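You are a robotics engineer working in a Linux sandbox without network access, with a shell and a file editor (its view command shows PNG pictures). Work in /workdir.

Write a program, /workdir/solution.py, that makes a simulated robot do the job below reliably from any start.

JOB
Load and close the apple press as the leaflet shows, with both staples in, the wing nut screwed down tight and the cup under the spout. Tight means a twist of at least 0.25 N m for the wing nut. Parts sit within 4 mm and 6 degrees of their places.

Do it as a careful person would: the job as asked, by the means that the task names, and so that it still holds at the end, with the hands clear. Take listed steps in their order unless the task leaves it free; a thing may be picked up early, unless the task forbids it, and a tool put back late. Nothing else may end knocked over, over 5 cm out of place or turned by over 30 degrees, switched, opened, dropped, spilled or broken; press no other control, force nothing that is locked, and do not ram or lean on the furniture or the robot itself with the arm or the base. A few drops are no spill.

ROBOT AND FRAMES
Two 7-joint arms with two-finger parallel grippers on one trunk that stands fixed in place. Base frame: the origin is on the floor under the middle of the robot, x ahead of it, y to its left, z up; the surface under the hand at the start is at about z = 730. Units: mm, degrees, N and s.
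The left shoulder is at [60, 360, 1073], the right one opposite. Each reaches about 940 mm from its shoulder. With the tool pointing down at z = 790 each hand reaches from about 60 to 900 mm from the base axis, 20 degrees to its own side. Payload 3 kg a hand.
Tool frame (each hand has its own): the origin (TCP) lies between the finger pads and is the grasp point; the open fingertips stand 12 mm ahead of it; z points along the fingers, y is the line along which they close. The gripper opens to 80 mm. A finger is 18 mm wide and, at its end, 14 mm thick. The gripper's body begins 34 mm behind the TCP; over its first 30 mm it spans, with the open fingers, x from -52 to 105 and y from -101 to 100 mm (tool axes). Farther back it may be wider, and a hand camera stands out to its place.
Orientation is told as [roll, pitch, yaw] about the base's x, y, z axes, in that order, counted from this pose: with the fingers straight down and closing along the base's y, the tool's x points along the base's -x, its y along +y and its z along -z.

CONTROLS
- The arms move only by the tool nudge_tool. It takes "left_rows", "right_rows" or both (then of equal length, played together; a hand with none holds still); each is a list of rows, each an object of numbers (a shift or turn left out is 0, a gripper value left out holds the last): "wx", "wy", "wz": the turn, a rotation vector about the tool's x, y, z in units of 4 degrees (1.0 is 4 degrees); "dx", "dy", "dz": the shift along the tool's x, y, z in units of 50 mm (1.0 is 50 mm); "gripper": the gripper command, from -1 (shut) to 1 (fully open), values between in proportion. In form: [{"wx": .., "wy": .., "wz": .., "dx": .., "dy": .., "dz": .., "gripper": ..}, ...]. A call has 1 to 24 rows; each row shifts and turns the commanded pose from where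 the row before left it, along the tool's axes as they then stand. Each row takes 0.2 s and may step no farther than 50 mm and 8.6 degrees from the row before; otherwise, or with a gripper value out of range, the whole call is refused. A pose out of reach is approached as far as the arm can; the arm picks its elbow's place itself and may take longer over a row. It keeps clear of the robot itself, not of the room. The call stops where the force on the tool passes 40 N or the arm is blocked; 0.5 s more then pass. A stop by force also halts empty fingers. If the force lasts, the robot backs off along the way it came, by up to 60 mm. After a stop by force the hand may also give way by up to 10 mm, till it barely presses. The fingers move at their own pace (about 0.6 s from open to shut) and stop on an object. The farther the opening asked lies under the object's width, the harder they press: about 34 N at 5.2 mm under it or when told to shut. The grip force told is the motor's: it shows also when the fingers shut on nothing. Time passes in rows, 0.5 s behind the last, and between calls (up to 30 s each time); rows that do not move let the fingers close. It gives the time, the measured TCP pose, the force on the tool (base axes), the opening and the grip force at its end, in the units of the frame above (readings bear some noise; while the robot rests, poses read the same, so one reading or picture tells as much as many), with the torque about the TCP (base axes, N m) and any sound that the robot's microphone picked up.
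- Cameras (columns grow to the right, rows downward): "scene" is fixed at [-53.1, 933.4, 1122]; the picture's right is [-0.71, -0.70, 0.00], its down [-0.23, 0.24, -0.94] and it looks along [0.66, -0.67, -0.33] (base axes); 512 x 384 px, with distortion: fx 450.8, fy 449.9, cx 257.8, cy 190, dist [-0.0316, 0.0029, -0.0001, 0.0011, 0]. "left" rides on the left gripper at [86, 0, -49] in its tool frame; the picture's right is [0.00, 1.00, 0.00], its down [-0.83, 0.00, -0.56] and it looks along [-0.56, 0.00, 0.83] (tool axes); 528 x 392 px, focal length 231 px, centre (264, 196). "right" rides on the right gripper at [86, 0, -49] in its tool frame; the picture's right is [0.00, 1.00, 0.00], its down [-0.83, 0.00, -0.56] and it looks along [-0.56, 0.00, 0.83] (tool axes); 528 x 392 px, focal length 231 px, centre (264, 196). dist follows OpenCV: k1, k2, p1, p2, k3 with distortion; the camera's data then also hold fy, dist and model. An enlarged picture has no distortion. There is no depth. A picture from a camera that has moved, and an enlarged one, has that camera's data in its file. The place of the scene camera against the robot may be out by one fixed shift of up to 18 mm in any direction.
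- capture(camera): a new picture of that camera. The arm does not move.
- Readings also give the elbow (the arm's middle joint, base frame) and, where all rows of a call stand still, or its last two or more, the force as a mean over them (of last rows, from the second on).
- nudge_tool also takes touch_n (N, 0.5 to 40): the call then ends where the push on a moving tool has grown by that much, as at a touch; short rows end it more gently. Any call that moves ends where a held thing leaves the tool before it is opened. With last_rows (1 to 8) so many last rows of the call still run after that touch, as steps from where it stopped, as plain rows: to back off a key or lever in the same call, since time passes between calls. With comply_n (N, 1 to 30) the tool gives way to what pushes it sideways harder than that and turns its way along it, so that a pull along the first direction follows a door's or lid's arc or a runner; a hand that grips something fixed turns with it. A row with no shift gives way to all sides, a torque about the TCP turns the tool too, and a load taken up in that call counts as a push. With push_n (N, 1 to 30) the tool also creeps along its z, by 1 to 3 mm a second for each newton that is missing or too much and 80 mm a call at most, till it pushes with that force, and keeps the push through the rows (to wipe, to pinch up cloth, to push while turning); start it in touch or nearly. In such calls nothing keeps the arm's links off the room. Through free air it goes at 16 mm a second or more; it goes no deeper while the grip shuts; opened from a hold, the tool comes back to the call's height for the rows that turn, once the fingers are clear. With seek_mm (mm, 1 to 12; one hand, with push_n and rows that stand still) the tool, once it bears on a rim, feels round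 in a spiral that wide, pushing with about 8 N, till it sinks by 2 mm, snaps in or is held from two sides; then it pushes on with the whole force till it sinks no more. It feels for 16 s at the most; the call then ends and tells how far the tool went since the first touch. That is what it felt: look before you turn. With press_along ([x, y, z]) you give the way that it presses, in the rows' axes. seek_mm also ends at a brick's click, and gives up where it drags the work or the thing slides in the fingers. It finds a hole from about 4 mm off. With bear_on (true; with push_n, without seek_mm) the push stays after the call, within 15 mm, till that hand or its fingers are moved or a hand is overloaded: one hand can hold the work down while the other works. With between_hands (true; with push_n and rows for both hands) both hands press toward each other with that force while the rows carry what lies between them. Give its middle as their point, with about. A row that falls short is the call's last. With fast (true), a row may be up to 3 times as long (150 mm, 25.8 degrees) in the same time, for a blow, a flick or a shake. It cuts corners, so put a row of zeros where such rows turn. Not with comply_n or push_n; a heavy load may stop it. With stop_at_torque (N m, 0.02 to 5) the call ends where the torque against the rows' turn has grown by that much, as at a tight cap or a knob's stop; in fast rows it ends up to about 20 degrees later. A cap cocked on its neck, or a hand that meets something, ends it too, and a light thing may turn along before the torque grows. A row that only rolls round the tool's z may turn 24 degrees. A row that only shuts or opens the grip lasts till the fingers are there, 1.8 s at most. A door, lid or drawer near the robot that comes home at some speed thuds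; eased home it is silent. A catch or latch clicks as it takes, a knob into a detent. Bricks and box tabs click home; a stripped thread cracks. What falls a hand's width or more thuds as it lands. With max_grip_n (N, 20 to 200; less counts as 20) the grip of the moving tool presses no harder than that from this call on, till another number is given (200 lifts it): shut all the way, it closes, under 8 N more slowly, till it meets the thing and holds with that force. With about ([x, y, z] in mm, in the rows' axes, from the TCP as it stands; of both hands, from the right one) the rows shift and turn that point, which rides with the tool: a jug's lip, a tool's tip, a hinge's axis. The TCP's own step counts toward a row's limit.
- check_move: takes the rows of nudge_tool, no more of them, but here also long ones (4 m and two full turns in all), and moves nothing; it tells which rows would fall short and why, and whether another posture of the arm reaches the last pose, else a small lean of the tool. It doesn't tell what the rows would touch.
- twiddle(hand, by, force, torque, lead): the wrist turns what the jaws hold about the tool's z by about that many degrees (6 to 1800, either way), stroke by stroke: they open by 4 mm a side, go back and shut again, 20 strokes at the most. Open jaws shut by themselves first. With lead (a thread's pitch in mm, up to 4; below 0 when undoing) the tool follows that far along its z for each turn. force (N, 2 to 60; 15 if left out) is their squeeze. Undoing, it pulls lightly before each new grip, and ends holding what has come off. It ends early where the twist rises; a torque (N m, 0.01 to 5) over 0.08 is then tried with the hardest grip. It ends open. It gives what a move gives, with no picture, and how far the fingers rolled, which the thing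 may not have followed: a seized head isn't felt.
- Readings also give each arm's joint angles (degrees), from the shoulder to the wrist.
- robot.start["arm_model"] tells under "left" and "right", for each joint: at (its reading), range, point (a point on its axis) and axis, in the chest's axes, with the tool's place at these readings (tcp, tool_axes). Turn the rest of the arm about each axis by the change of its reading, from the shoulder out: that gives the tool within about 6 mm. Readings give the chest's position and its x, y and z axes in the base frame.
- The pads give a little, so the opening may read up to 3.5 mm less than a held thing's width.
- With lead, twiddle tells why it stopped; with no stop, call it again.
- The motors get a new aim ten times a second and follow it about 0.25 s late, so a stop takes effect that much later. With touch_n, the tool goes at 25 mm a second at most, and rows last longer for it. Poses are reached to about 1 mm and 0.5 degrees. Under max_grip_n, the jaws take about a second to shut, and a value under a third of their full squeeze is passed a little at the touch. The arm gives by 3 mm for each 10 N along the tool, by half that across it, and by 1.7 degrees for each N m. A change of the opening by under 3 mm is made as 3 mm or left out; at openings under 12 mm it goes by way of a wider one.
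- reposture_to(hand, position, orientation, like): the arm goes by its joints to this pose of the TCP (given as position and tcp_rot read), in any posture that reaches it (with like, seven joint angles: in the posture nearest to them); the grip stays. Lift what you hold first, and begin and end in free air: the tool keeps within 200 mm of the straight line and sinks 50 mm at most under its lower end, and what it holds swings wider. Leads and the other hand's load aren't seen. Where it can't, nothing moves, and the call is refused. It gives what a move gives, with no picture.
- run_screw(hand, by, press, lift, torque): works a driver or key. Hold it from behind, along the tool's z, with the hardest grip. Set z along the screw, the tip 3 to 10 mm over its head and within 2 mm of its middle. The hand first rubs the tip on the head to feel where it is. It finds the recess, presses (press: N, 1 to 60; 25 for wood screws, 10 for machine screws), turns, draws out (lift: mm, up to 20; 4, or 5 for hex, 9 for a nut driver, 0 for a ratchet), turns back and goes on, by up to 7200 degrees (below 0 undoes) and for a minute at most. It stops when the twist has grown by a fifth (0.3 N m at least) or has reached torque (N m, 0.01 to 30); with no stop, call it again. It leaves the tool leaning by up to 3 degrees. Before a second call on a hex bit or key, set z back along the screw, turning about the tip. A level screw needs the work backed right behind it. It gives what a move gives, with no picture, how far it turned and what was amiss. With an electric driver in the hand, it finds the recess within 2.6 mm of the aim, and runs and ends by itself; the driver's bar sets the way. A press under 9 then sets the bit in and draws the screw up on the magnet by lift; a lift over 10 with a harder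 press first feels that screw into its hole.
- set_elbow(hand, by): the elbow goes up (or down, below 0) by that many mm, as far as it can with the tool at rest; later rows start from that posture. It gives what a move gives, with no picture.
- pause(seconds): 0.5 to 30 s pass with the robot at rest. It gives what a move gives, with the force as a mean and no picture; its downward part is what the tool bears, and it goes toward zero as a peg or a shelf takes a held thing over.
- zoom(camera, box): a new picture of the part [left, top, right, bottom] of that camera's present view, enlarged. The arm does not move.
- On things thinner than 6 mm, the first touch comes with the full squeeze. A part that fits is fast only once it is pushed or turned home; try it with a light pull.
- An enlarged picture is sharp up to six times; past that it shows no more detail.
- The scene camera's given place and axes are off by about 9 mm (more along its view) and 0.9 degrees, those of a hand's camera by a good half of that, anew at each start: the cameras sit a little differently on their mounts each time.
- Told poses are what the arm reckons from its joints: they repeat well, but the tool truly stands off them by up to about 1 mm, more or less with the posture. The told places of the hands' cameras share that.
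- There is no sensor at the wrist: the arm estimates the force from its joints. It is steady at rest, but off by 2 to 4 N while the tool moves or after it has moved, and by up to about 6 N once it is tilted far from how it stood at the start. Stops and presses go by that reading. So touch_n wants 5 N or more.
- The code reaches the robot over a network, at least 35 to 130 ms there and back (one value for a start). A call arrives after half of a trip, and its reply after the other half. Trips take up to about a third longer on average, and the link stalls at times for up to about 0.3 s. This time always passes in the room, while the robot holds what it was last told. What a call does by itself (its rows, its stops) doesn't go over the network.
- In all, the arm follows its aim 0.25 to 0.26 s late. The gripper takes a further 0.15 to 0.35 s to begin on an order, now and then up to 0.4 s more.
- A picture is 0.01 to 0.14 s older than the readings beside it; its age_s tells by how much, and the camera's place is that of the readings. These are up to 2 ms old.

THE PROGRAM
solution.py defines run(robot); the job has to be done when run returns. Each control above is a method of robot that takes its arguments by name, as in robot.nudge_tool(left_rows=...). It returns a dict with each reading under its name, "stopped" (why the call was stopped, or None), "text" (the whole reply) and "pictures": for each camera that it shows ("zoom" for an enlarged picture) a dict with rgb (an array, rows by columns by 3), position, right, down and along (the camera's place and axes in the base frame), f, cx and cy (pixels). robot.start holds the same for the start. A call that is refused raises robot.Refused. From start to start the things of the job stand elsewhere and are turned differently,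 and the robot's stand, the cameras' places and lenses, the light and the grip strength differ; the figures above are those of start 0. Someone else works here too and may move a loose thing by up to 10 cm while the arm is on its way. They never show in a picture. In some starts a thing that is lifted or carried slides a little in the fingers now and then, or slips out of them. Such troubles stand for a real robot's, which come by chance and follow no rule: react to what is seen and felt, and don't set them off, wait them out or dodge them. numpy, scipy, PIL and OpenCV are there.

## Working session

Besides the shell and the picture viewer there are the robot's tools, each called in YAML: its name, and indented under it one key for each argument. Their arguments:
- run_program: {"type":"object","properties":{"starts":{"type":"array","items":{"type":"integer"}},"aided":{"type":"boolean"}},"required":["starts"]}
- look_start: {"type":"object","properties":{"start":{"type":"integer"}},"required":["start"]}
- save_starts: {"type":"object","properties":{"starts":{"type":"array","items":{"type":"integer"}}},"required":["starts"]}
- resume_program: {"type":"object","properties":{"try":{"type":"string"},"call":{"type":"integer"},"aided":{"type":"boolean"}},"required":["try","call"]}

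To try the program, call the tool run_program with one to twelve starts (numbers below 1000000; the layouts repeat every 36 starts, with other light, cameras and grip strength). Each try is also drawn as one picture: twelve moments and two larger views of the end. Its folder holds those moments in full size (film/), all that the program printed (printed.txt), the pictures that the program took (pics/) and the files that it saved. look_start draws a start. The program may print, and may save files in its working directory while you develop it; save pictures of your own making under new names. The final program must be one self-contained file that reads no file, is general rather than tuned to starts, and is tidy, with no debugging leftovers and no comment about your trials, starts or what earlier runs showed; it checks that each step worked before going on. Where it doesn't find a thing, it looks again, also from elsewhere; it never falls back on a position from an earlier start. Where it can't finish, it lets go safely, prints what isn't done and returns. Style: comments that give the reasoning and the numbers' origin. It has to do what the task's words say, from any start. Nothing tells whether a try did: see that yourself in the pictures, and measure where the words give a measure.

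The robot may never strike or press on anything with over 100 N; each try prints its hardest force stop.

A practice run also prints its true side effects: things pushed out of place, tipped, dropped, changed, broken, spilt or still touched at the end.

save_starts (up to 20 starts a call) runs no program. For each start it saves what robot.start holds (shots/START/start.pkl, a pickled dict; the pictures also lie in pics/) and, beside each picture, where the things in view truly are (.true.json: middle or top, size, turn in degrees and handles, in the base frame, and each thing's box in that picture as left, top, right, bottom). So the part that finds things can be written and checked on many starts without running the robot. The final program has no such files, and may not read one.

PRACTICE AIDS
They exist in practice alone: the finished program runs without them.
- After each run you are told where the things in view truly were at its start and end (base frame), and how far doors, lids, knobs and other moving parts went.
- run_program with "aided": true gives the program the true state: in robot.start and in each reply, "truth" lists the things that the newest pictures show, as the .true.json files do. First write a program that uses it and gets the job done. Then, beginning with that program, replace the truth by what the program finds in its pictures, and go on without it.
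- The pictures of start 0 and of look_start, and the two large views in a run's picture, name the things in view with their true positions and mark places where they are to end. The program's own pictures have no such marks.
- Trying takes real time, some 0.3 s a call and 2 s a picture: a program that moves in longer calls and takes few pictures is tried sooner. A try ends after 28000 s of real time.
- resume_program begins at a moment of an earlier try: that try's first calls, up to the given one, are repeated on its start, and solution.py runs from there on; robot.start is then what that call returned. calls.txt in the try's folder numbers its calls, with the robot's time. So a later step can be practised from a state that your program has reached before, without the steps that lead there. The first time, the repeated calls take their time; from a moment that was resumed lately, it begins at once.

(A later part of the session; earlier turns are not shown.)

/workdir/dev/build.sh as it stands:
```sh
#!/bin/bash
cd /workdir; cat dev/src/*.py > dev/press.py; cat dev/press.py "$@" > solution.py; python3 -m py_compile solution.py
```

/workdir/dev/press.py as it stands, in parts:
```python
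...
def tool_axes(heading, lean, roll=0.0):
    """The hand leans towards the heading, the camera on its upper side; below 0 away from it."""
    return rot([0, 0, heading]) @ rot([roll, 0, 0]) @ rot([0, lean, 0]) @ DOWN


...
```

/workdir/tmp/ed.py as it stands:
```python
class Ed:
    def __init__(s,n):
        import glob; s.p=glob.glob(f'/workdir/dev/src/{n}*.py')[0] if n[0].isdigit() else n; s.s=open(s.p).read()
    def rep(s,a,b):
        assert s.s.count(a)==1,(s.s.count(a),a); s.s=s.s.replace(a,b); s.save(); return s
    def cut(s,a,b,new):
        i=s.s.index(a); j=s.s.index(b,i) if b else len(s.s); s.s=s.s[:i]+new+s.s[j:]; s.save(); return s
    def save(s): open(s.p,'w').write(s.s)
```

run_program:
  starts: [181,184,185,188,190,193]
  aided: true

```text
start 181: the program ran to its end; ended at 1463 s after 895 calls; force stops 0; side effects: none; picture: runs/036_start181/film.png
truly, at the start (base frame, mm): press stand middle [622.0, 283.0, 854.0], turned 170.0 degrees; basket half middle [358.0, 509.0, 774.0], turned -170.0 degrees; pomace bag middle [737.0, 524.0, 767.0], turned -86.0 degrees; press board middle [646.0, 16.0, 744.0], turned -80.0 degrees; basket staple middle [683.0, 808.0, 764.0], turned -58.0 degrees; press block middle [317.0, -50.0, 741.0], turned 135.0 degrees; press block middle [365.0, 156.0, 741.0], turned -39.0 degrees; basket half middle [591.0, 578.0, 774.0], turned -100.0 degrees; pomace bag middle [847.0, 700.0, 767.0], turned -62.0 degrees; press board middle [746.0, 56.0, 744.0], turned -89.0 degrees; basket staple middle [630.0, 775.0, 764.0], turned -58.0 degrees; press block middle [519.0, -45.0, 741.0], turned 63.0 degrees; press block middle [495.0, -177.0, 741.0], turned -86.0 degrees; thrust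 plate middle [526.0, 66.0, 740.0], turned 99.0 degrees; juice cup middle [332.0, 734.0, 752.0], turned 168.0 degrees; wing nut middle [755.0, -141.0, 745.0], turned -64.0 degrees
truly, at the end (base frame, mm): press stand middle [622.0, 283.0, 854.0], turned 170.0 degrees; basket half middle [669.0, 318.0, 850.0], turned -10.0 degrees; pomace bag middle [668.0, 319.0, 847.0], turned -10.0 degrees; press board middle [668.0, 311.0, 898.0], turned -10.0 degrees; basket staple middle [568.0, 292.0, 880.0], turned -9.0 degrees; press block middle [622.0, 282.0, 907.0], turned 171.0 degrees; press block middle [667.0, 305.0, 929.0], turned 81.0 degrees; basket half middle [653.0, 233.0, 850.0], turned 170.0 degrees; pomace bag middle [653.0, 233.0, 847.0], turned 171.0 degrees; press board middle [656.0, 239.0, 898.0], turned 170.0 degrees; basket staple middle [755.0, 260.0, 880.0], turned 171.0 degrees; press block middle [702.0, 269.0, 907.0], turned -9.0 degrees; press block middle [658.0, 246.0, 929.0], turned -100.0 degrees; thrust plate middle [662.0, 275.0, 950.0], turned 87.0 degrees; juice cup middle [518.0, 300.0, 770.0], turned -171.0 degrees; wing nut middle [662.0, 276.0, 975.0], turned -120.0 degrees
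95 > bag slipped.
450 > block slipped.
528 > block slipped.
670 > wing nut slipped.
895 The press is loaded and closed, the wing nut is tight and the cup is under the spout.

start 184: the program ran to its end; ended at 1075 s after 726 calls; force stops 0; side effects: none; picture: runs/036_start184/film.png
truly, at the start (base frame, mm): press stand middle [578.0, 83.0, 854.0], turned -8.0 degrees; basket half middle [476.0, 340.0, 774.0], turned -44.0 degrees; pomace bag middle [847.0, 301.0, 767.0], turned -122.0 degrees; press board middle [627.0, -148.0, 744.0], turned -88.0 degrees; basket staple middle [643.0, 548.0, 764.0], turned -115.0 degrees; press block middle [525.0, -172.0, 741.0], turned 131.0 degrees; press block middle [744.0, -363.0, 741.0], turned 160.0 degrees; basket half middle [693.0, 336.0, 774.0], turned -88.0 degrees; pomace bag middle [884.0, 513.0, 767.0], turned -14.0 degrees; press board middle [720.0, -167.0, 744.0], turned -93.0 degrees; basket staple middle [587.0, 574.0, 764.0], turned -115.0 degrees; press block middle [308.0, -5.0, 741.0], turned 148.0 degrees; press block middle [436.0, -321.0, 741.0], turned -92.0 degrees; thrust plate middle [634.0, -315.0, 740.0], turned -101.0 degrees; juice cup middle [408.0, 527.0, 752.0], turned 153.0 degrees; wing nut middle [619.0, -470.0, 745.0], turned 175.0 degrees
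truly, at the end (base frame, mm): press stand middle [578.0, 83.0, 854.0], turned -8.0 degrees; basket half middle [544.0, 131.0, 850.0], turned -8.0 degrees; pomace bag middle [532.0, 45.0, 847.0], turned 173.0 degrees; basket staple middle [632.0, 74.0, 880.0], turned 172.0 degrees; basket half middle [532.0, 44.0, 850.0], turned 172.0 degrees; pomace bag middle [543.0, 130.0, 847.0], turned -8.0 degrees; juice cup middle [683.0, 69.0, 770.0], turned 145.0 degrees
726 The press is loaded and closed, the wing nut is tight and the cup is under the spout.

start 185: the program ran to its end; ended at 1220 s after 769 calls; force stops 0; side effects: none; picture: runs/036_start185/film.png
truly, at the start (base frame, mm): press stand middle [554.0, 282.0, 854.0], turned -87.0 degrees; basket half middle [339.0, 667.0, 774.0], turned 100.0 degrees; pomace bag middle [838.0, 520.0, 767.0], turned 18.0 degrees; press board middle [642.0, 12.0, 744.0], turned -97.0 degrees; basket staple middle [578.0, 765.0, 764.0], turned -98.0 degrees; press block middle [542.0, 27.0, 741.0], turned -143.0 degrees; press block middle [396.0, -179.0, 741.0], turned 113.0 degrees; basket half middle [641.0, 588.0, 774.0], turned -103.0 degrees; pomace bag middle [826.0, 705.0, 767.0], turned -97.0 degrees; press board middle [755.0, 22.0, 744.0], turned -89.0 degrees; basket staple middle [517.0, 774.0, 764.0], turned -98.0 degrees; press block middle [362.0, 54.0, 741.0], turned 34.0 degrees; press block middle [547.0, -112.0, 741.0], turned -173.0 degrees; thrust plate middle [657.0, -151.0, 740.0], turned -124.0 degrees; juice cup middle [590.0, 860.0, 752.0], turned -90.0 degrees; wing nut middle [804.0, -211.0, 745.0], turned -74.0 degrees
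truly, at the end (base frame, mm): press stand middle [554.0, 282.0, 854.0], turned -87.0 degrees; basket half middle [508.0, 319.0, 850.0], turned 93.0 degrees; pomace bag middle [508.0, 320.0, 847.0], turned 93.0 degrees; press board middle [589.0, 323.0, 898.0], turned -87.0 degrees; basket staple middle [546.0, 416.0, 880.0], turned -86.0 degrees; press block middle [581.0, 323.0, 929.0], turned -177.0 degrees; basket half middle [594.0, 324.0, 850.0], turned -87.0 degrees; pomace bag middle [595.0, 326.0, 847.0], turned -86.0 degrees; press board middle [513.0, 320.0, 898.0], turned 94.0 degrees; basket staple middle [557.0, 226.0, 880.0], turned -87.0 degrees; press block middle [548.0, 361.0, 907.0], turned 93.0 degrees; press block middle [520.0, 320.0, 929.0], turned -177.0 degrees; thrust plate middle [552.0, 322.0, 950.0], turned -121.0 degrees; juice cup middle [559.0, 175.0, 770.0], turned 124.0 degrees; wing nut middle [551.0, 322.0, 975.0], turned -154.0 degrees
88 > bag is no longer where it was.
169 Looking again: a bag seems to have been pushed out of its place.
769 The press is loaded and closed, the wing nut is tight and the cup is under the spout.

start 188: the program ran to its end; ended at 1076 s after 736 calls; force stops 0; side effects: none; picture: runs/036_start188/film.png
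truly, at the start (base frame, mm): press stand middle [593.0, 193.0, 854.0], turned 94.0 degrees; basket half middle [352.0, 468.0, 774.0], turned -164.0 degrees; pomace bag middle [919.0, 243.0, 767.0], turned 151.0 degrees; press board middle [615.0, -119.0, 744.0], turned -78.0 degrees; basket staple middle [671.0, 673.0, 764.0], turned -89.0 degrees; press block middle [424.0, 38.0, 741.0], turned 15.0 degrees; press block middle [467.0, -164.0, 741.0], turned 90.0 degrees; basket half middle [593.0, 485.0, 774.0], turned -85.0 degrees; pomace bag middle [793.0, 603.0, 767.0], turned -17.0 degrees; press board middle [725.0, -65.0, 744.0], turned -87.0 degrees; basket staple middle [609.0, 672.0, 764.0], turned -89.0 degrees; press block middle [537.0, -11.0, 741.0], turned 90.0 degrees; press block middle [481.0, -256.0, 741.0], turned -174.0 degrees; thrust plate middle [578.0, -347.0, 740.0], turned -124.0 degrees; juice cup middle [433.0, 591.0, 752.0], turned -156.0 degrees; wing nut middle [730.0, -235.0, 745.0], turned 112.0 degrees
truly, at the end (base frame, mm): press stand middle [593.0, 193.0, 854.0], turned 94.0 degrees; basket half middle [553.0, 151.0, 850.0], turned 94.0 degrees; pomace bag middle [553.0, 152.0, 847.0], turned 95.0 degrees; press board middle [633.0, 156.0, 898.0], turned -86.0 degrees; basket staple middle [590.0, 248.0, 880.0], turned -86.0 degrees; press block middle [599.0, 114.0, 907.0], turned -86.0 degrees; press block middle [591.0, 192.0, 907.0], turned 94.0 degrees; basket half middle [640.0, 156.0, 850.0], turned -86.0 degrees; pomace bag middle [640.0, 157.0, 847.0], turned -86.0 degrees; press board middle [557.0, 151.0, 898.0], turned 94.0 degrees; basket staple middle [603.0, 58.0, 880.0], turned -86.0 degrees; press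 block middle [565.0, 152.0, 929.0], turned -176.0 degrees; press block middle [626.0, 156.0, 929.0], turned -175.0 degrees; thrust plate middle [595.0, 153.0, 950.0], turned -150.0 degrees; juice cup middle [587.0, 297.0, 770.0], turned -156.0 degrees; wing nut middle [596.0, 153.0, 975.0], turned 34.0 degrees
736 The press is loaded and closed, the wing nut is tight and the cup is under the spout.

start 190: the program ran to its end; ended at 1123 s after 752 calls; force stops 0; side effects: none; picture: runs/036_start190/film.png
truly, at the start (base frame, mm): press stand middle [566.0, 253.0, 854.0], turned -6.0 degrees; basket half middle [448.0, 475.0, 774.0], turned -176.0 degrees; pomace bag middle [867.0, 421.0, 767.0], turned 8.0 degrees; press board middle [690.0, -60.0, 744.0], turned -91.0 degrees; basket staple middle [726.0, 726.0, 764.0], turned -84.0 degrees; press block middle [498.0, 62.0, 741.0], turned -119.0 degrees; press block middle [536.0, -63.0, 741.0], turned -83.0 degrees; basket half middle [555.0, 601.0, 774.0], turned -8.0 degrees; pomace bag middle [855.0, 655.0, 767.0], turned -47.0 degrees; press board middle [799.0, -25.0, 744.0], turned -95.0 degrees; basket staple middle [664.0, 720.0, 764.0], turned -84.0 degrees; press block middle [550.0, -16.0, 741.0], turned -92.0 degrees; press block middle [419.0, -153.0, 741.0], turned -28.0 degrees; thrust plate middle [713.0, -240.0, 740.0], turned 119.0 degrees; juice cup middle [499.0, 734.0, 752.0], turned -17.0 degrees; wing nut middle [818.0, -202.0, 745.0], turned -93.0 degrees
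truly, at the end (base frame, mm): press stand middle [566.0, 253.0, 854.0], turned -6.0 degrees; basket half middle [523.0, 214.0, 850.0], turned 174.0 degrees; pomace bag middle [530.0, 300.0, 847.0], turned -7.0 degrees; press board middle [530.0, 294.0, 898.0], turned -6.0 degrees; basket staple middle [621.0, 247.0, 880.0], turned 174.0 degrees; press block middle [567.0, 253.0, 907.0], turned 174.0 degrees; press block middle [524.0, 227.0, 929.0], turned -96.0 degrees; basket half middle [532.0, 300.0, 850.0], turned -6.0 degrees; pomace bag middle [523.0, 214.0, 847.0], turned 173.0 degrees; press board middle [523.0, 220.0, 898.0], turned 174.0 degrees; basket staple middle [434.0, 267.0, 880.0], turned -5.0 degrees; press block middle [530.0, 287.0, 929.0], turned -96.0 degrees; press block middle [487.0, 261.0, 907.0], turned -6.0 degrees; thrust plate middle [527.0, 257.0, 950.0], turned 76.0 degrees; juice cup middle [671.0, 243.0, 770.0], turned -52.0 degrees; wing nut middle [526.0, 257.0, 975.0], turned -167.0 degrees
380 high board
752 The press is loaded and closed, the wing nut is tight and the cup is under the spout.

start 193: the program ran to its end; ended at 1242 s after 834 calls; force stops 0; side effects: none; picture: runs/036_start193/film.png
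truly, at the start (base frame, mm): press stand middle [492.0, 273.0, 854.0], turned -172.0 degrees; basket half middle [467.0, 490.0, 774.0], turned 7.0 degrees; pomace bag middle [833.0, 315.0, 767.0], turned 3.0 degrees; press board middle [689.0, -18.0, 744.0], turned -84.0 degrees; basket staple middle [631.0, 757.0, 764.0], turned -72.0 degrees; press block middle [571.0, 18.0, 741.0], turned -107.0 degrees; press block middle [760.0, 225.0, 741.0], turned -118.0 degrees; basket half middle [702.0, 532.0, 774.0], turned 92.0 degrees; pomace bag middle [858.0, 569.0, 767.0], turned 107.0 degrees; press board middle [791.0, -26.0, 744.0], turned -84.0 degrees; basket staple middle [573.0, 738.0, 764.0], turned -72.0 degrees; press block middle [436.0, 70.0, 741.0], turned 150.0 degrees; press block middle [506.0, -202.0, 741.0], turned -160.0 degrees; thrust plate middle [689.0, -184.0, 740.0], turned -12.0 degrees; juice cup middle [541.0, 652.0, 752.0], turned -107.0 degrees; wing nut middle [809.0, -188.0, 745.0], turned -85.0 degrees
truly, at the end (base frame, mm): press stand middle [492.0, 274.0, 854.0], turned -172.0 degrees; basket half middle [526.0, 323.0, 850.0], turned 8.0 degrees; pomace bag middle [525.0, 323.0, 847.0], turned 8.0 degrees; press board middle [536.0, 244.0, 898.0], turned -172.0 degrees; basket staple middle [438.0, 267.0, 880.0], turned 8.0 degrees; press block middle [492.0, 275.0, 907.0], turned -172.0 degrees; press block middle [536.0, 250.0, 929.0], turned -82.0 degrees; basket half middle [537.0, 237.0, 850.0], turned -172.0 degrees; press board middle [527.0, 318.0, 898.0], turned 8.0 degrees; basket staple middle [626.0, 294.0, 880.0], turned -172.0 degrees; press block middle [571.0, 285.0, 907.0], turned -172.0 degrees;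 press block middle [528.0, 310.0, 929.0], turned 97.0 degrees; thrust plate middle [531.0, 281.0, 950.0], turned 0.0 degrees; juice cup middle [387.0, 259.0, 770.0], turned 144.0 degrees; wing nut middle [531.0, 279.0, 975.0], turned -143.0 degrees
834 The press is loaded and closed, the wing nut is tight and the cup is under the spout.
```

```bash
cd /workdir && export OMP_NUM_THREADS=1 OPENBLAS_NUM_THREADS=1; python3 tmp/end.py 036_start{181,184,185,188,190,193}; python3 tmp/au.py 036_start{181,184,185,188,190,193} | cut -c1-200
```

```text
036_start181 n15 worst 2.2 | bag 1,0.4 1,-0.1 |hal 1,-0.1 -0,-1.4 |sta -0,0.5 0,-0.4 |boa -1,-0.3 -0,-2.1 |blo -0,1.0 -1,-0.1 -2,0.2 -0,0.5 |pla -1,0.9 |nut -1,-0.1 |cup -1,1.3
036_start184 n15 worst 2.8 | bag -1,-1.8 -0,0.5 |hal -0,-1.2 -0,1.0 |sta -0,-1.4 -0,-1.8 |boa -0,-2.0 0,1.2 |blo 0,-1.0 1,-2.1 -1,-2.5 1,-0.7 |pla -0,-1.6 |nut -0,-0.6 |cup -0,0.7
036_start185 n15 worst 2.0 | bag -2,-0.3 -0,0.4 |hal 0,-1.9 1,0.0 |sta 1,0.1 1,-1.0 |boa 1,-0.6 -0,1.3 |blo 1,-1.1 1,-1.9 0,-0.9 0,-2.0 |pla -0,0.1 |nut -0,-0.9 |cup 1,-0.6
036_start188 n15 worst 2.2 | bag 2,-0.7 1,0.9 |hal 1,-1.2 -0,0.3 |sta 0,-0.8 -0,-0.6 |boa 1,1.1 0,-0.4 |blo -1,2.1 1,-0.5 1,0.8 1,-0.3 |pla -0,0.8 |nut -0,-0.2 |cup -2,-1.3
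036_start190 n15 worst 2.3 | bag -1,-0.5 1,-0.2 |hal 1,-0.8 1,-0.7 |sta 0,-0.2 2,0.1 |boa -0,-0.7 1,-0.4 |blo 1,0.1 1,-0.3 1,0.1 1,-0.2 |pla 1,-0.1 |nut -0,-0.2 |cup -1,1.0
036_start193 n15 worst 2.0 | bag 1,-0.6 1,0.4 |hal 1,-1.1 -0,-0.2 |sta -1,-0.6 -0,-1.2 |boa 1,-1.9 -1,1.0 |blo -0,-1.0 0,0.1 -0,-0.1 -1,-0.6 |pla 0,-1.5 |nut 1,0.5 |cup 0,0.2
036_start181 []
172 left 4  [58.0, 54.0, 196.0] {0: 0, 'f': 42} jerr 1 F [-3.5, -0.8, -2.0] [661.4, 276.1] 
174 left 1  [57.0, 54.0, 196.0] {0: 0, 'f': 42} jerr 0 F [-3.0, -1.5, -1.8] [661.4, 276.1] 
175 left 1  [58.0, 54.0, 196.0] {0: 0, 'f': 42} jerr 0 F [-1.9, -0.5, -2.9] [661.4, 276.1] 
176 left 1  [58.0, 54.0, 196.0] {0: 0, 'f': 42} jerr 0 F [-1.7, -0.9, -2.1] [661.4, 276.1] 
177 left 4 touch [58.0, 54.0, 179.0] {0: 0, 'f': 42} jerr 0 F [-2.9, 0.4, -1.3] [661.4, 276.1] 
178 left 9 touch [57.0, 54.0, 169.0] {0: 0, 4: 56, 'f': 42} jerr 0 F [-0.8, -2.5, 2.5] [661.4, 276.1] stopped in row 13 (left hand):
179 left 1  [57.0, 54.0, 171.0] {0: 0, 4: 57, 'f': 42} jerr 0 F [-1.4, -0.7, -0.2] [661.4, 276.1] 
180 left 1  [57.0, 54.0, 171.0] {0: 0, 4: 57, 'f': 42} jerr 0 F [-1.2, -1.9, 1.0] [661.4, 276.1] 
181 left 3  [58.0, 55.0, 201.0] {0: 0, 4: 59, 'f': 37} jerr 0 F [-3.0, -1.2, 1.0] [661.4, 276.1] 
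397 left 3  [-40.0, 14.0, 214.0] {0: 12, 1: 58, 2: 31, 3: 42, 'f': 1} jerr 0 F [0.1, -1.2, 0.1] [661.4, 276.1] 
399 left 1  [-40.0, 14.0, 244.0] {0: 23, 1: 57, 2: 58, 'f': 1} jerr 0 F [-1.6, -1.6, -0.6] [661.4, 276.1] 
402 left 4  [-13.0, 45.0, 278.0] {0: 43, 'f': 1} jerr 0 F [-0.4, -4.0, -0.4] [661.4, 276.1] 
428 left 3  [40.0, 16.0, 214.0] {0: 19, 1: 59, 2: 27, 3: 43, 'f': 1} jerr 0 F [-0.8, -1.6, -1.6] [661.4, 276.1] 
430 left 1  [40.0, 15.0, 244.0] {0: 27, 1: 60, 'f': 1} jerr 0 F [-1.0, -3.0, -0.2] [661.4, 276.1] 
433 left 4  [41.0, 54.0, 279.0] {0: 43, 'f': 2} jerr 0 F [-0.6, -3.5, 1.4] [661.4, 276.1] 
510 left 3  [-25.0, 30.0, 235.0] {0: 12, 1: 13, 'f': 4} jerr 1 F [-1.1, -2.8, -0.3] [661.4, 276.1] 
512 left 1  [-25.0, 30.0, 264.0] {0: 42, 1: 50, 'f': 4} jerr 0 F [0.4, -1.5, -1.5] [661.4, 276.1] 
036_start184 ['board@400-408[block] [-1.0, -2.0, 0.0] 1']
372 left 3  [-39.0, -15.0, 214.0] {0: 18, 1: 59, 2: 26, 3: 41, 'f': 0} jerr 0 F [1.0, 0.3, 1.7] [538.4, 88.6] 
374 left 1  [-39.0, -15.0, 243.0] {0: 26, 1: 59, 2: 60, 'f': 0} jerr 0 F [-0.1, -1.2, 0.8] [538.4, 88.6] 
377 left 3  [-36.0, -38.0, 279.0] {0: 43, 'f': 2} jerr 0 F [-0.5, 0.0, -0.5] [538.4, 88.6] 
036_start185 []
133 left 3 touch [25.0, 43.0, 141.0] {0: 15, 2: 23, 3: 29, 4: 31, 5: 28, 'f': 4, 'arm': 58} jerr 0 F [-2.3, -0.8, -4.0] [551.9, 321.9] stopped in row 8 (left hand): 
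134 left 1  [25.0, 43.0, 141.0] {0: 15, 2: 23, 3: 30, 4: 32, 5: 28, 'f': 4, 'arm': 58} jerr 0 F [-2.3, 0.2, -0.6] [551.9, 321.9] 
140 left 10  [-55.0, 66.0, 279.0] {0: 19, 2: 47, 'f': 4} jerr 0 F [-1.6, 1.2, 0.4] [551.9, 321.9] 
209 left 4  [-1.0, -81.0, 200.0] {0: 4, 'f': 44} jerr 1 F [-1.8, 5.2, -0.9] [551.9, 321.9] 
397 left 3  [40.0, 13.0, 214.0] {0: 16, 1: 58, 2: 28, 3: 42, 'f': 1} jerr 0 F [-0.4, 3.6, -2.0] [551.9, 321.9] 
399 left 1  [40.0, 13.0, 243.0] {0: 25, 1: 57, 'f': 1} jerr 0 F [-1.5, 2.3, -0.5] [551.9, 321.9] 
402 left 4  [79.0, -22.0, 278.0] {0: 41, 1: 58, 'f': 2} jerr 0 F [-0.3, 2.0, -0.6] [551.9, 321.9] 
036_start188 []
175 left 5  [22.0, 76.0, 200.0] {0: 4, 'f': 42} jerr 1 F [-1.5, 3.2, -3.3] [595.8, 153.1] 
177 left 1  [21.0, 76.0, 200.0] {0: 4, 'f': 42} jerr 0 F [-1.4, 1.9, -1.8] [595.8, 153.1] 
179 left 5 touch [22.0, 76.0, 183.0] {0: 4, 'f': 42} jerr 0 F [-1.8, 0.7, -2.6] [595.8, 153.1] 
180 left 11 touch [21.0, 76.0, 170.0] {0: 4, 2: 59, 'f': 42} jerr 0 F [-0.7, 2.7, 0.4] [595.8, 153.1] stopped in row 15 (left hand):
257 left 5 touch [-96.0, -0.0, 180.0] {2: 1, 3: 34} jerr 0 F [-1.0, 3.5, 3.3] [595.8, 153.1] stopped in row 10 (left hand):
258 left 1  [-96.0, -0.0, 180.0] {2: 2, 3: 35} jerr 0 F [-1.2, 3.4, 3.1] [595.8, 153.1] 
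452 left 2 touch [-20.0, 1.0, 239.0] {0: 24, 1: 50, 2: 53, 'f': 2} jerr 0 F [0.7, 6.0, 2.2] [595.8, 153.1] 
036_start190 []
201 left 5  [-58.0, -53.0, 200.0] {0: 3, 'f': 42} jerr 0 F [0.7, -2.5, -1.0] [526.2, 257.2] 
203 left 4 touch [-57.0, -52.0, 184.0] {0: 4, 'f': 42} jerr 0 F [-0.2, -2.2, -1.4] [526.2, 257.2] 
204 left 12 touch [-57.0, -52.0, 170.0] {0: 3, 2: 58, 'f': 41} jerr 0 F [2.6, -2.7, 1.6] [526.2, 257.2] stopped in row 16 (left hand):
205 left 1  [-57.0, -52.0, 171.0] {0: 4, 2: 59, 'f': 41} jerr 0 F [2.4, -3.0, -0.7] [526.2, 257.2] 
206 left 1  [-57.0, -52.0, 171.0] {0: 4, 2: 58, 'f': 41} jerr 0 F [2.2, -2.8, 1.2] [526.2, 257.2] 
207 left 3  [-57.0, -52.0, 202.0] {0: 4, 2: 60, 'f': 36} jerr 0 F [0.1, -1.3, 0.2] [526.2, 257.2] 
421 left 3  [-39.0, -15.0, 213.0] {0: 18, 1: 59, 2: 26, 3: 42, 'f': 0} jerr 0 F [0.9, -2.3, -0.7] [526.2, 257.2] 
423 left 1  [-39.0, -14.0, 244.0] {0: 25, 1: 59, 2: 59, 'f': 0} jerr 0 F [0.5, -2.9, -0.7] [526.2, 257.2] 
426 left 4  [-32.0, -46.0, 274.0] {0: 43, 1: 60, 'f': 1} jerr 0 F [1.5, -2.9, 0.7] [526.2, 257.2] 
456 left 3  [41.0, -14.0, 215.0] {0: 10, 1: 56, 2: 33, 3: 43, 'f': 1} jerr 0 F [-0.5, -3.7, -0.9] [526.2, 257.2] 
458 left 1  [41.0, -13.0, 245.0] {0: 24, 1: 56, 2: 60, 'f': 1} jerr 0 F [1.5, -0.8, 0.2] [526.2, 257.2] 
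461 left 3  [39.0, -40.0, 278.0] {0: 42, 1: 60, 'f': 2} jerr 1 F [0.8, -1.4, -0.5] [526.2, 257.2] 
036_start193 []
210 left 4 touch [19.0, 77.0, 179.0] {0: 4, 'f': 42} jerr 0 F [1.9, 0.7, 0.3] [531.6, 278.6] 
213 left 1  [20.0, 76.0, 171.0] {0: 4, 'f': 42} jerr 0 F [2.5, 0.2, 2.4] [531.6, 278.6] 
391 left 1  [-1.0, -43.0, 182.0] {0: 29, 2: 4, 3: 12, 4: 56, 'f': 28} jerr 0 F [0.5, 2.9, 1.7] [531.6, 278.6] 
427 left 3  [41.0, 15.0, 215.0] {0: 11, 1: 57, 2: 32, 3: 42, 'f': 1} jerr 0 F [1.3, -2.4, -1.5] [531.6, 278.6] 
429 left 1  [41.0, 15.0, 244.0] {0: 24, 1: 57, 2: 59, 'f': 2} jerr 0 F [2.0, -0.5, -1.0] [531.6, 278.6] 
432 left 3  [48.0, 30.0, 278.0] {0: 43, 'f': 2} jerr 1 F [2.2, -0.8, -0.9] [531.6, 278.6] 
463 left 3  [-40.0, 14.0, 214.0] {0: 18, 1: 58, 2: 28, 3: 43, 'f': 1} jerr 0 F [1.3, -1.9, -1.1] [531.6, 278.6] 
465 left 1  [-40.0, 15.0, 244.0] {0: 26, 1: 58, 'f': 0} jerr 0 F [1.6, -1.3, -1.4] [531.6, 278.6] 
468 left 3  [-29.0, 51.0, 278.0] {0: 43, 'f': 2} jerr 1 F [1.0, -0.8, -0.1] [531.6, 278.6] 
497 left 3 touch [-25.0, -31.0, 211.0] {0: 13, 1: 15, 'f': 4} jerr 0 F [1.6, 0.1, 1.0] [531.6, 278.6] 
```

```bash
cd /workdir && sed -n 1,75p runs/036_start185/dev.txt | cut -c1-190; cat tmp/end.py
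```

```text
2 survey
45 missing []
45 == bag rest 0 left lean 15 roll 0.0 skew 0 cost 1.9 place [839.0, 521.0, 767.0] grip [-26.0, 42.0, 60.0] t 76.7
50      loc bag 0.84 184 by [-1.4, -0.2, 0.0] 0.3 err [-0.7, 0.7, -0.0] -0.4 tilt 0.0/0
50      loc bag None 54 by [-0.0, 0.0, 0.0] 0.0 err [1.4, 0.5, 0.0] 0.3 tilt 0.0/0
50      loc stand 0.45 64 by [-0.0, -0.1, 0.0] 0.0 err [-0.9, -0.6, -0.3] 0.3 tilt 0.0/0
56      loc bag 0.69 229 by [-0.5, -0.0, 0.0] 0.0 err [-1.3, 0.7, -0.0] -0.4 tilt 0.0/0
57      grasp left w 55.2 of 55.0 off 0.4 F [0.8, 1.5, 0.8]
59      held bag 0.77 183 by [-1.0, -0.0, -0.1] 0.4 err [-1.8, 0.2, 0.3] -0.6 tilt 0.4/0
67      held bag 0.83 184 by [0.2, 0.1, 0.5] 0.3 err [-0.5, -1.5, -0.0] 0.3 tilt 0.4/0
67      loc stand 0.89 96 by [0.5, -0.2, 0.0] 0.0 err [-0.4, -0.8, -0.3] 0.2 tilt 0.0/0
69      held bag 0.86 182 by [-0.8, 0.5, 0.1] 0.5 err [-0.9, -1.3, 0.9] 0.7 tilt 0.3/0
69      loc stand 0.92 175 by [-0.5, 0.6, 0.0] 0.1 err [-0.9, -0.2, -0.3] 0.3 tilt 0.0/0
74      lower True [-0.1, -0.7, 0.2] w 55.2 F [-2.7, 2.4, -3.6]
79      loc stand 0.92 596 by [-0.1, -0.3, 0.0] 0.0 err [-0.9, -0.5, -0.3] 0.3 tilt 0.0/0
79      loc bag 0.84 413 by [0.7, -0.1, 0.0] 0.4 err [-0.7, -0.9, -0.0] -0.1 tilt 0.0/0
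79      loc bag 0.92 413 by [-1.7, -0.1, 0.4] 3.7 err [-2.3, -1.0, 0.4] -0.3 tilt 3.7/0
79      misfit bag 0.32
79      loc bag 0.84 413 by [0.0, 0.0, 0.0] 0.0 err [-0.7, -0.9, -0.0] -0.1 tilt 0.0/0
79      loc bag 0.92 413 by [-1.7, -0.1, 0.4] 3.7 err [-2.3, -1.0, 0.4] -0.3 tilt 3.7/0
79      misfit bag 0.32
79 == bag rest 0 left lean 35 roll 0.0 skew 0 cost 2.7 place [827.0, 705.0, 767.0] grip [26.0, 42.0, 62.0] t 154.2
88      loc bag 0.09 172 by [-1.6, -0.1, 0.0] 1.0 err [52.8, -77.6, 0.0] 0.3 tilt 0.0/0
88 PRINT Looking again: the bag is no longer where it was.
91 look around bag [825.0, 705.0, 767.0]
105      loc stand None 30 by [0.0, 0.0, 0.0] 0.0 err [-0.9, -0.5, -0.3] 0.3 tilt 0.0/0
105      misfit bag 0.32
105    find bag 12 s [(np.float64(1.05), 0, [773.0, 783.0, 767.0], 'err [0.4, 0.5, 0.0] 0.1 tilt 0.0/0')]
105 missing []
105 == bag rest 0 left lean 25 roll 0.0 skew 0 cost 1.7 place [773.0, 783.0, 767.0] grip [26.0, 42.0, 61.0] t 198.3
107       reposture left 
111      loc bag 0.94 181 by [-0.7, -1.3, 0.0] 0.0 err [-0.3, -0.8, 0.0] 0.1 tilt 0.0/0
111      loc stand None 0 by [-0.0, 0.0, 0.0] 0.0 err [-0.9, -0.5, -0.3] 0.3 tilt 0.0/0
117      loc bag 0.65 238 by [0.1, -0.4, 0.0] 0.1 err [-0.2, -1.3, 0.0] 0.2 tilt 0.0/0
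118      grasp left w 56.0 of 55.0 off 0.9 F [0.7, 1.2, -1.2]
120      held bag 0.82 194 by [-0.9, -0.8, 0.4] 0.5 err [0.2, -1.2, 0.4] 0.5 tilt 0.2/0
127      held bag 0.89 195 by [0.2, -0.2, 0.6] 0.4 err [0.4, -1.6, 0.8] -0.3 tilt 0.3/0
127      loc stand 0.71 130 by [0.1, -0.0, 0.0] 0.0 err [-0.8, -0.5, -0.3] 0.3 tilt 0.0/0
129      held bag 0.89 196 by [-0.2, -0.3, 0.4] 0.2 err [-0.1, -2.1, 0.7] 0.3 tilt 0.4/1
129      loc stand 0.74 170 by [0.1, 0.0, 0.0] 0.1 err [-0.7, -0.4, -0.3] 0.4 tilt 0.0/0
133      lower True [0.0, 0.2, 1.3] w 56.0 F [-2.3, -0.8, -4.0]
138      loc stand 0.76 677 by [-0.1, 0.0, 0.0] 0.1 err [-0.8, -0.4, -0.3] 0.3 tilt 0.0/0
138      loc bag 0.88 400 by [-0.2, 1.3, -0.0] 0.2 err [0.0, -0.6, -0.0] 0.2 tilt 0.0/0
138      loc bag 0.95 398 by [1.5, 0.2, 0.2] 3.5 err [1.5, -0.5, 0.3] 0.5 tilt 3.5/0
138      misfit bag 0.5
138      loc bag 0.73 150 by [-2.3, 0.2, 0.0] 1.8 err [-2.8, -0.7, -0.0] -1.9 tilt 0.0/0
138      loc bag 0.75 147 by [0.7, -0.1, 0.7] 0.8 err [-2.2, -0.7, 0.7] -1.5 tilt 0.6/0
138      misfit bag 0.61
138      loc bag 0.87 400 by [-0.0, 0.0, -0.0] 0.0 err [0.0, -0.6, -0.0] 0.2 tilt 0.0/0
138      loc bag 0.95 398 by [1.5, 0.1, 0.2] 3.5 err [1.5, -0.5, 0.3] 0.5 tilt 3.5/0
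138      misfit bag 0.5
138 == basket half rest 0 left lean 45 roll 0.0 skew 0 cost 3.5 place [640.0, 588.0, 774.0] grip [42.0, 67.0, 88.0] t 261.0
145      loc basket half 0.88 288 by [0.6, 0.4, -0.0] 0.3 err [-0.2, 0.7, -0.1] -0.1 tilt 0.0/0
145      loc stand 0.88 320 by [0.6, -0.0, 0.0] 0.1 err [-0.1, -0.5, -0.3] 0.4 tilt 0.0/0
148      loc basket half 0.88 220 by [0.2, -0.1, -0.0] 0.0 err [0.1, 0.6, -0.1] -0.1 tilt 0.0/0
149      grasp left w 9.6 of 9 off 0.4 F [-1.9, 2.6, -0.4]
151      held basket half 0.77 174 by [-1.7, -0.9, -0.1] 1.4 err [1.2, 0.5, 0.8] -0.8 tilt 0.6/2
157      held basket half 0.78 178 by [0.3, 0.2, -0.3] 0.4 err [0.5, 1.7, 1.4] -0.4 tilt 0.3/1
157      loc stand 0.74 363 by [0.8, 0.4, 0.0] 0.2 err [0.7, -0.1, -0.3] 0.2 tilt 0.0/0
159      held basket half 0.83 159 by [-0.2, -0.3, -0.1] 0.2 err [0.5, 1.4, 1.5] 0.1 tilt 0.2/1
159      loc stand 0.78 389 by [-0.9, 0.3, 0.0] 0.0 err [-0.2, 0.2, -0.3] 0.3 tilt 0.0/0
163      lower True [0.2, -0.5, 4.7] w 9.6 F [0.9, 3.9, 2.6]
169      loc stand 0.78 932 by [-0.1, -0.1, 0.0] 0.0 err [-0.3, 0.1, -0.3] 0.3 tilt 0.0/0
169      loc basket half 0.85 439 by [-0.9, -0.8, 0.0] 0.5 err [0.6, 0.9, -0.1] -0.3 tilt 0.0/0
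169      loc basket half 0.87 440 by [0.2, -0.2, -0.0] 0.3 err [0.8, 0.7, -0.1] -0.3 tilt 0.3/0
169      misfit basket half 0.39
169      loc basket half 0.85 439 by [0.0, -0.0, 0.0] 0.0 err [0.6, 0.9, -0.1] -0.3 tilt 0.0/0
169      loc basket half 0.87 440 by [0.2, -0.2, -0.0] 0.3 err [0.8, 0.7, -0.1] -0.3 tilt 0.3/0
169      misfit basket half 0.39
169      misfit bag 0.54
169      misfit bag 2.19
169 PRINT Looking again: a bag seems to have been pushed out of its place.
172 look around bag [595.0, 326.0, 847.0]
186      loc stand 0.8 2912 by [-0.8, -0.3, 0.0] 0.0 err [-1.0, -0.2, -0.3] 0.3 tilt 0.0/0
186      misfit basket half 0.39
# usage: tmp/end.py RUN... (aided logs: last sighting of each part)  or  tmp/end.py - < text of "truly, at the end" lines
import sys,re,glob,pickle,numpy as np
NOM={'pomace bag':[(0,43.5,117,180),(0,-43.5,117,0)],'basket half':[(0,44,120,180),(0,-44,120,0)],'basket staple':[(95,0,150,0),(-95,0,150,0)],
 'press board':[(0,37.7,168,180),(0,-37.7,168,0)],'press block':[(40,0,177,0),(-40,0,177,0),(0,30,199,90),(0,-30,199,90)],'thrust plate':[(0,0,220,None)],'wing nut':[(0,0,245,None)],'juice cup':[(146,0,40,None)]}
def report(tag,items):
    st=[i for i in items if i[0]=='press stand'][0]; a=np.radians(st[2]); R=np.array([[np.cos(a),np.sin(a),0],[-np.sin(a),np.cos(a),0],[0,0,1]])
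    o=np.array([*(np.array(st[1][:2])-40*R[0,:2]),730]); out=[]; worst=0; n=0
    for name,noms in NOM.items():
        s=''
        for nom in noms:
            c=[(R@(np.array(p)-o)-nom[:3],y) for k,p,y in items if k==name]
            c=[x for x in c if np.linalg.norm(x[0])<20]
            if not c: s+=' MISSING'; continue
            d,y=min(c,key=lambda x:np.linalg.norm(x[0])); t=0 if nom[3] is None else (y-st[2]-nom[3]+90)%180-90; n+=1
            if name in('pomace bag','basket half','press board') : d=d*[1,np.sign(nom[1]),1]
            worst=max(worst,np.linalg.norm(d)); s+=f" {d[0]:.0f},{d[1]:.1f}"+(f",z{d[2]:.0f}" if abs(d[2])>0.6 else '')+(f",{t:.0f}°" if abs(t)>1.5 else '')
        out.append(name.split()[1][:3]+s)
    print(tag,f'n{n} worst {worst:.1f} |',' |'.join(out))
if sys.argv[1]=='-':
    for k,l in enumerate(x for x in sys.stdin if 'middle' in x):
        report(l.split()[0],[(m[0].strip(),[float(v) for v in m[1].split(',')],float(m[2])) for m in re.findall(r'([a-z ]+) middle \[([^\]]*)\], turned (\S+) deg',l.split('):')[-1] if '):' in l else l[l.index(' '):])])
else:
    for run in sys.argv[1:]:
        for f in sorted(glob.glob(f'/workdir/runs/{run}*/log.pkl')):
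            LOG=pickle.load(open(f,'rb'))[0]; items=[]
            for tool,a,d in LOG[::-1]:
                for t in (d.get('truth') or []) if tool=='capture' else []:
                    if not any(i[0]==t['name'] and np.linalg.norm(np.subtract(i[1],t['centre']))<20 for i in items) and (t['name']!='press stand' or not any(i[0]=='press stand' for i in items)): items.append((t['name'],t['centre'],t['yaw']))
            if items: report(f.split('/')[-2],items)
```

View /workdir/runs/036_start184/film.png

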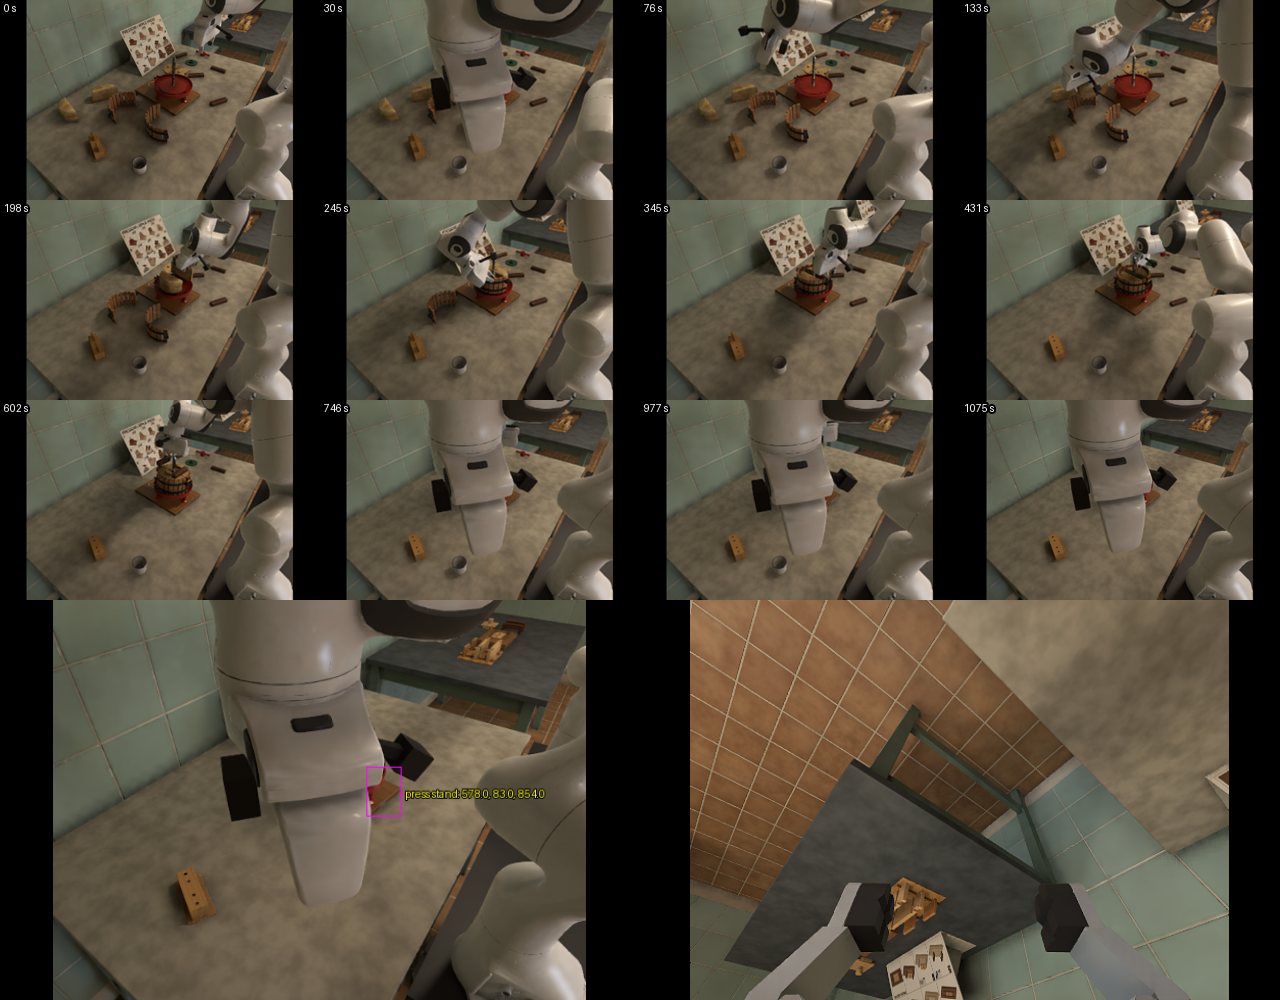

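```bash
cd /workdir && ls tmp/*.png | head -50; ls runs/036_start184 runs/036_start184/film; du -sh runs; df -h . | tail -1
```

```text
tmp/a.png
tmp/b.png
tmp/m0.png
tmp/m12.png
tmp/shape_bag.png
tmp/shape_basket half.png
tmp/shape_block.png
tmp/shape_board.png
tmp/shape_cup.png
tmp/shape_stand.png
tmp/shape_staple holder.png
tmp/shape_staple.png
tmp/shape_thrust plate.png
runs/036_start184:
calls.txt
dev.txt
film
film.png
log.pkl
pics
printed.txt
solution.py

runs/036_start184/film:
00_0s.png
01_30s.png
02_76s.png
03_133s.png
04_198s.png
05_245s.png
06_345s.png
07_431s.png
08_602s.png
09_746s.png
10_977s.png
11_1075s.png
1.9G	runs
/dev/vda        252G  3.5G   78G   5% /
```

```bash
cd /workdir && python3 - <<'EOF'
import sys; sys.path.insert(0,'tmp')
from ed import Ed
e=Ed('60')
e.rep('''tool_axes(50 * side, 0))''','''tool_axes(-30 * side, 0))''')
EOF
./dev/build.sh dev/dev.py
```

```text
(no output)
```

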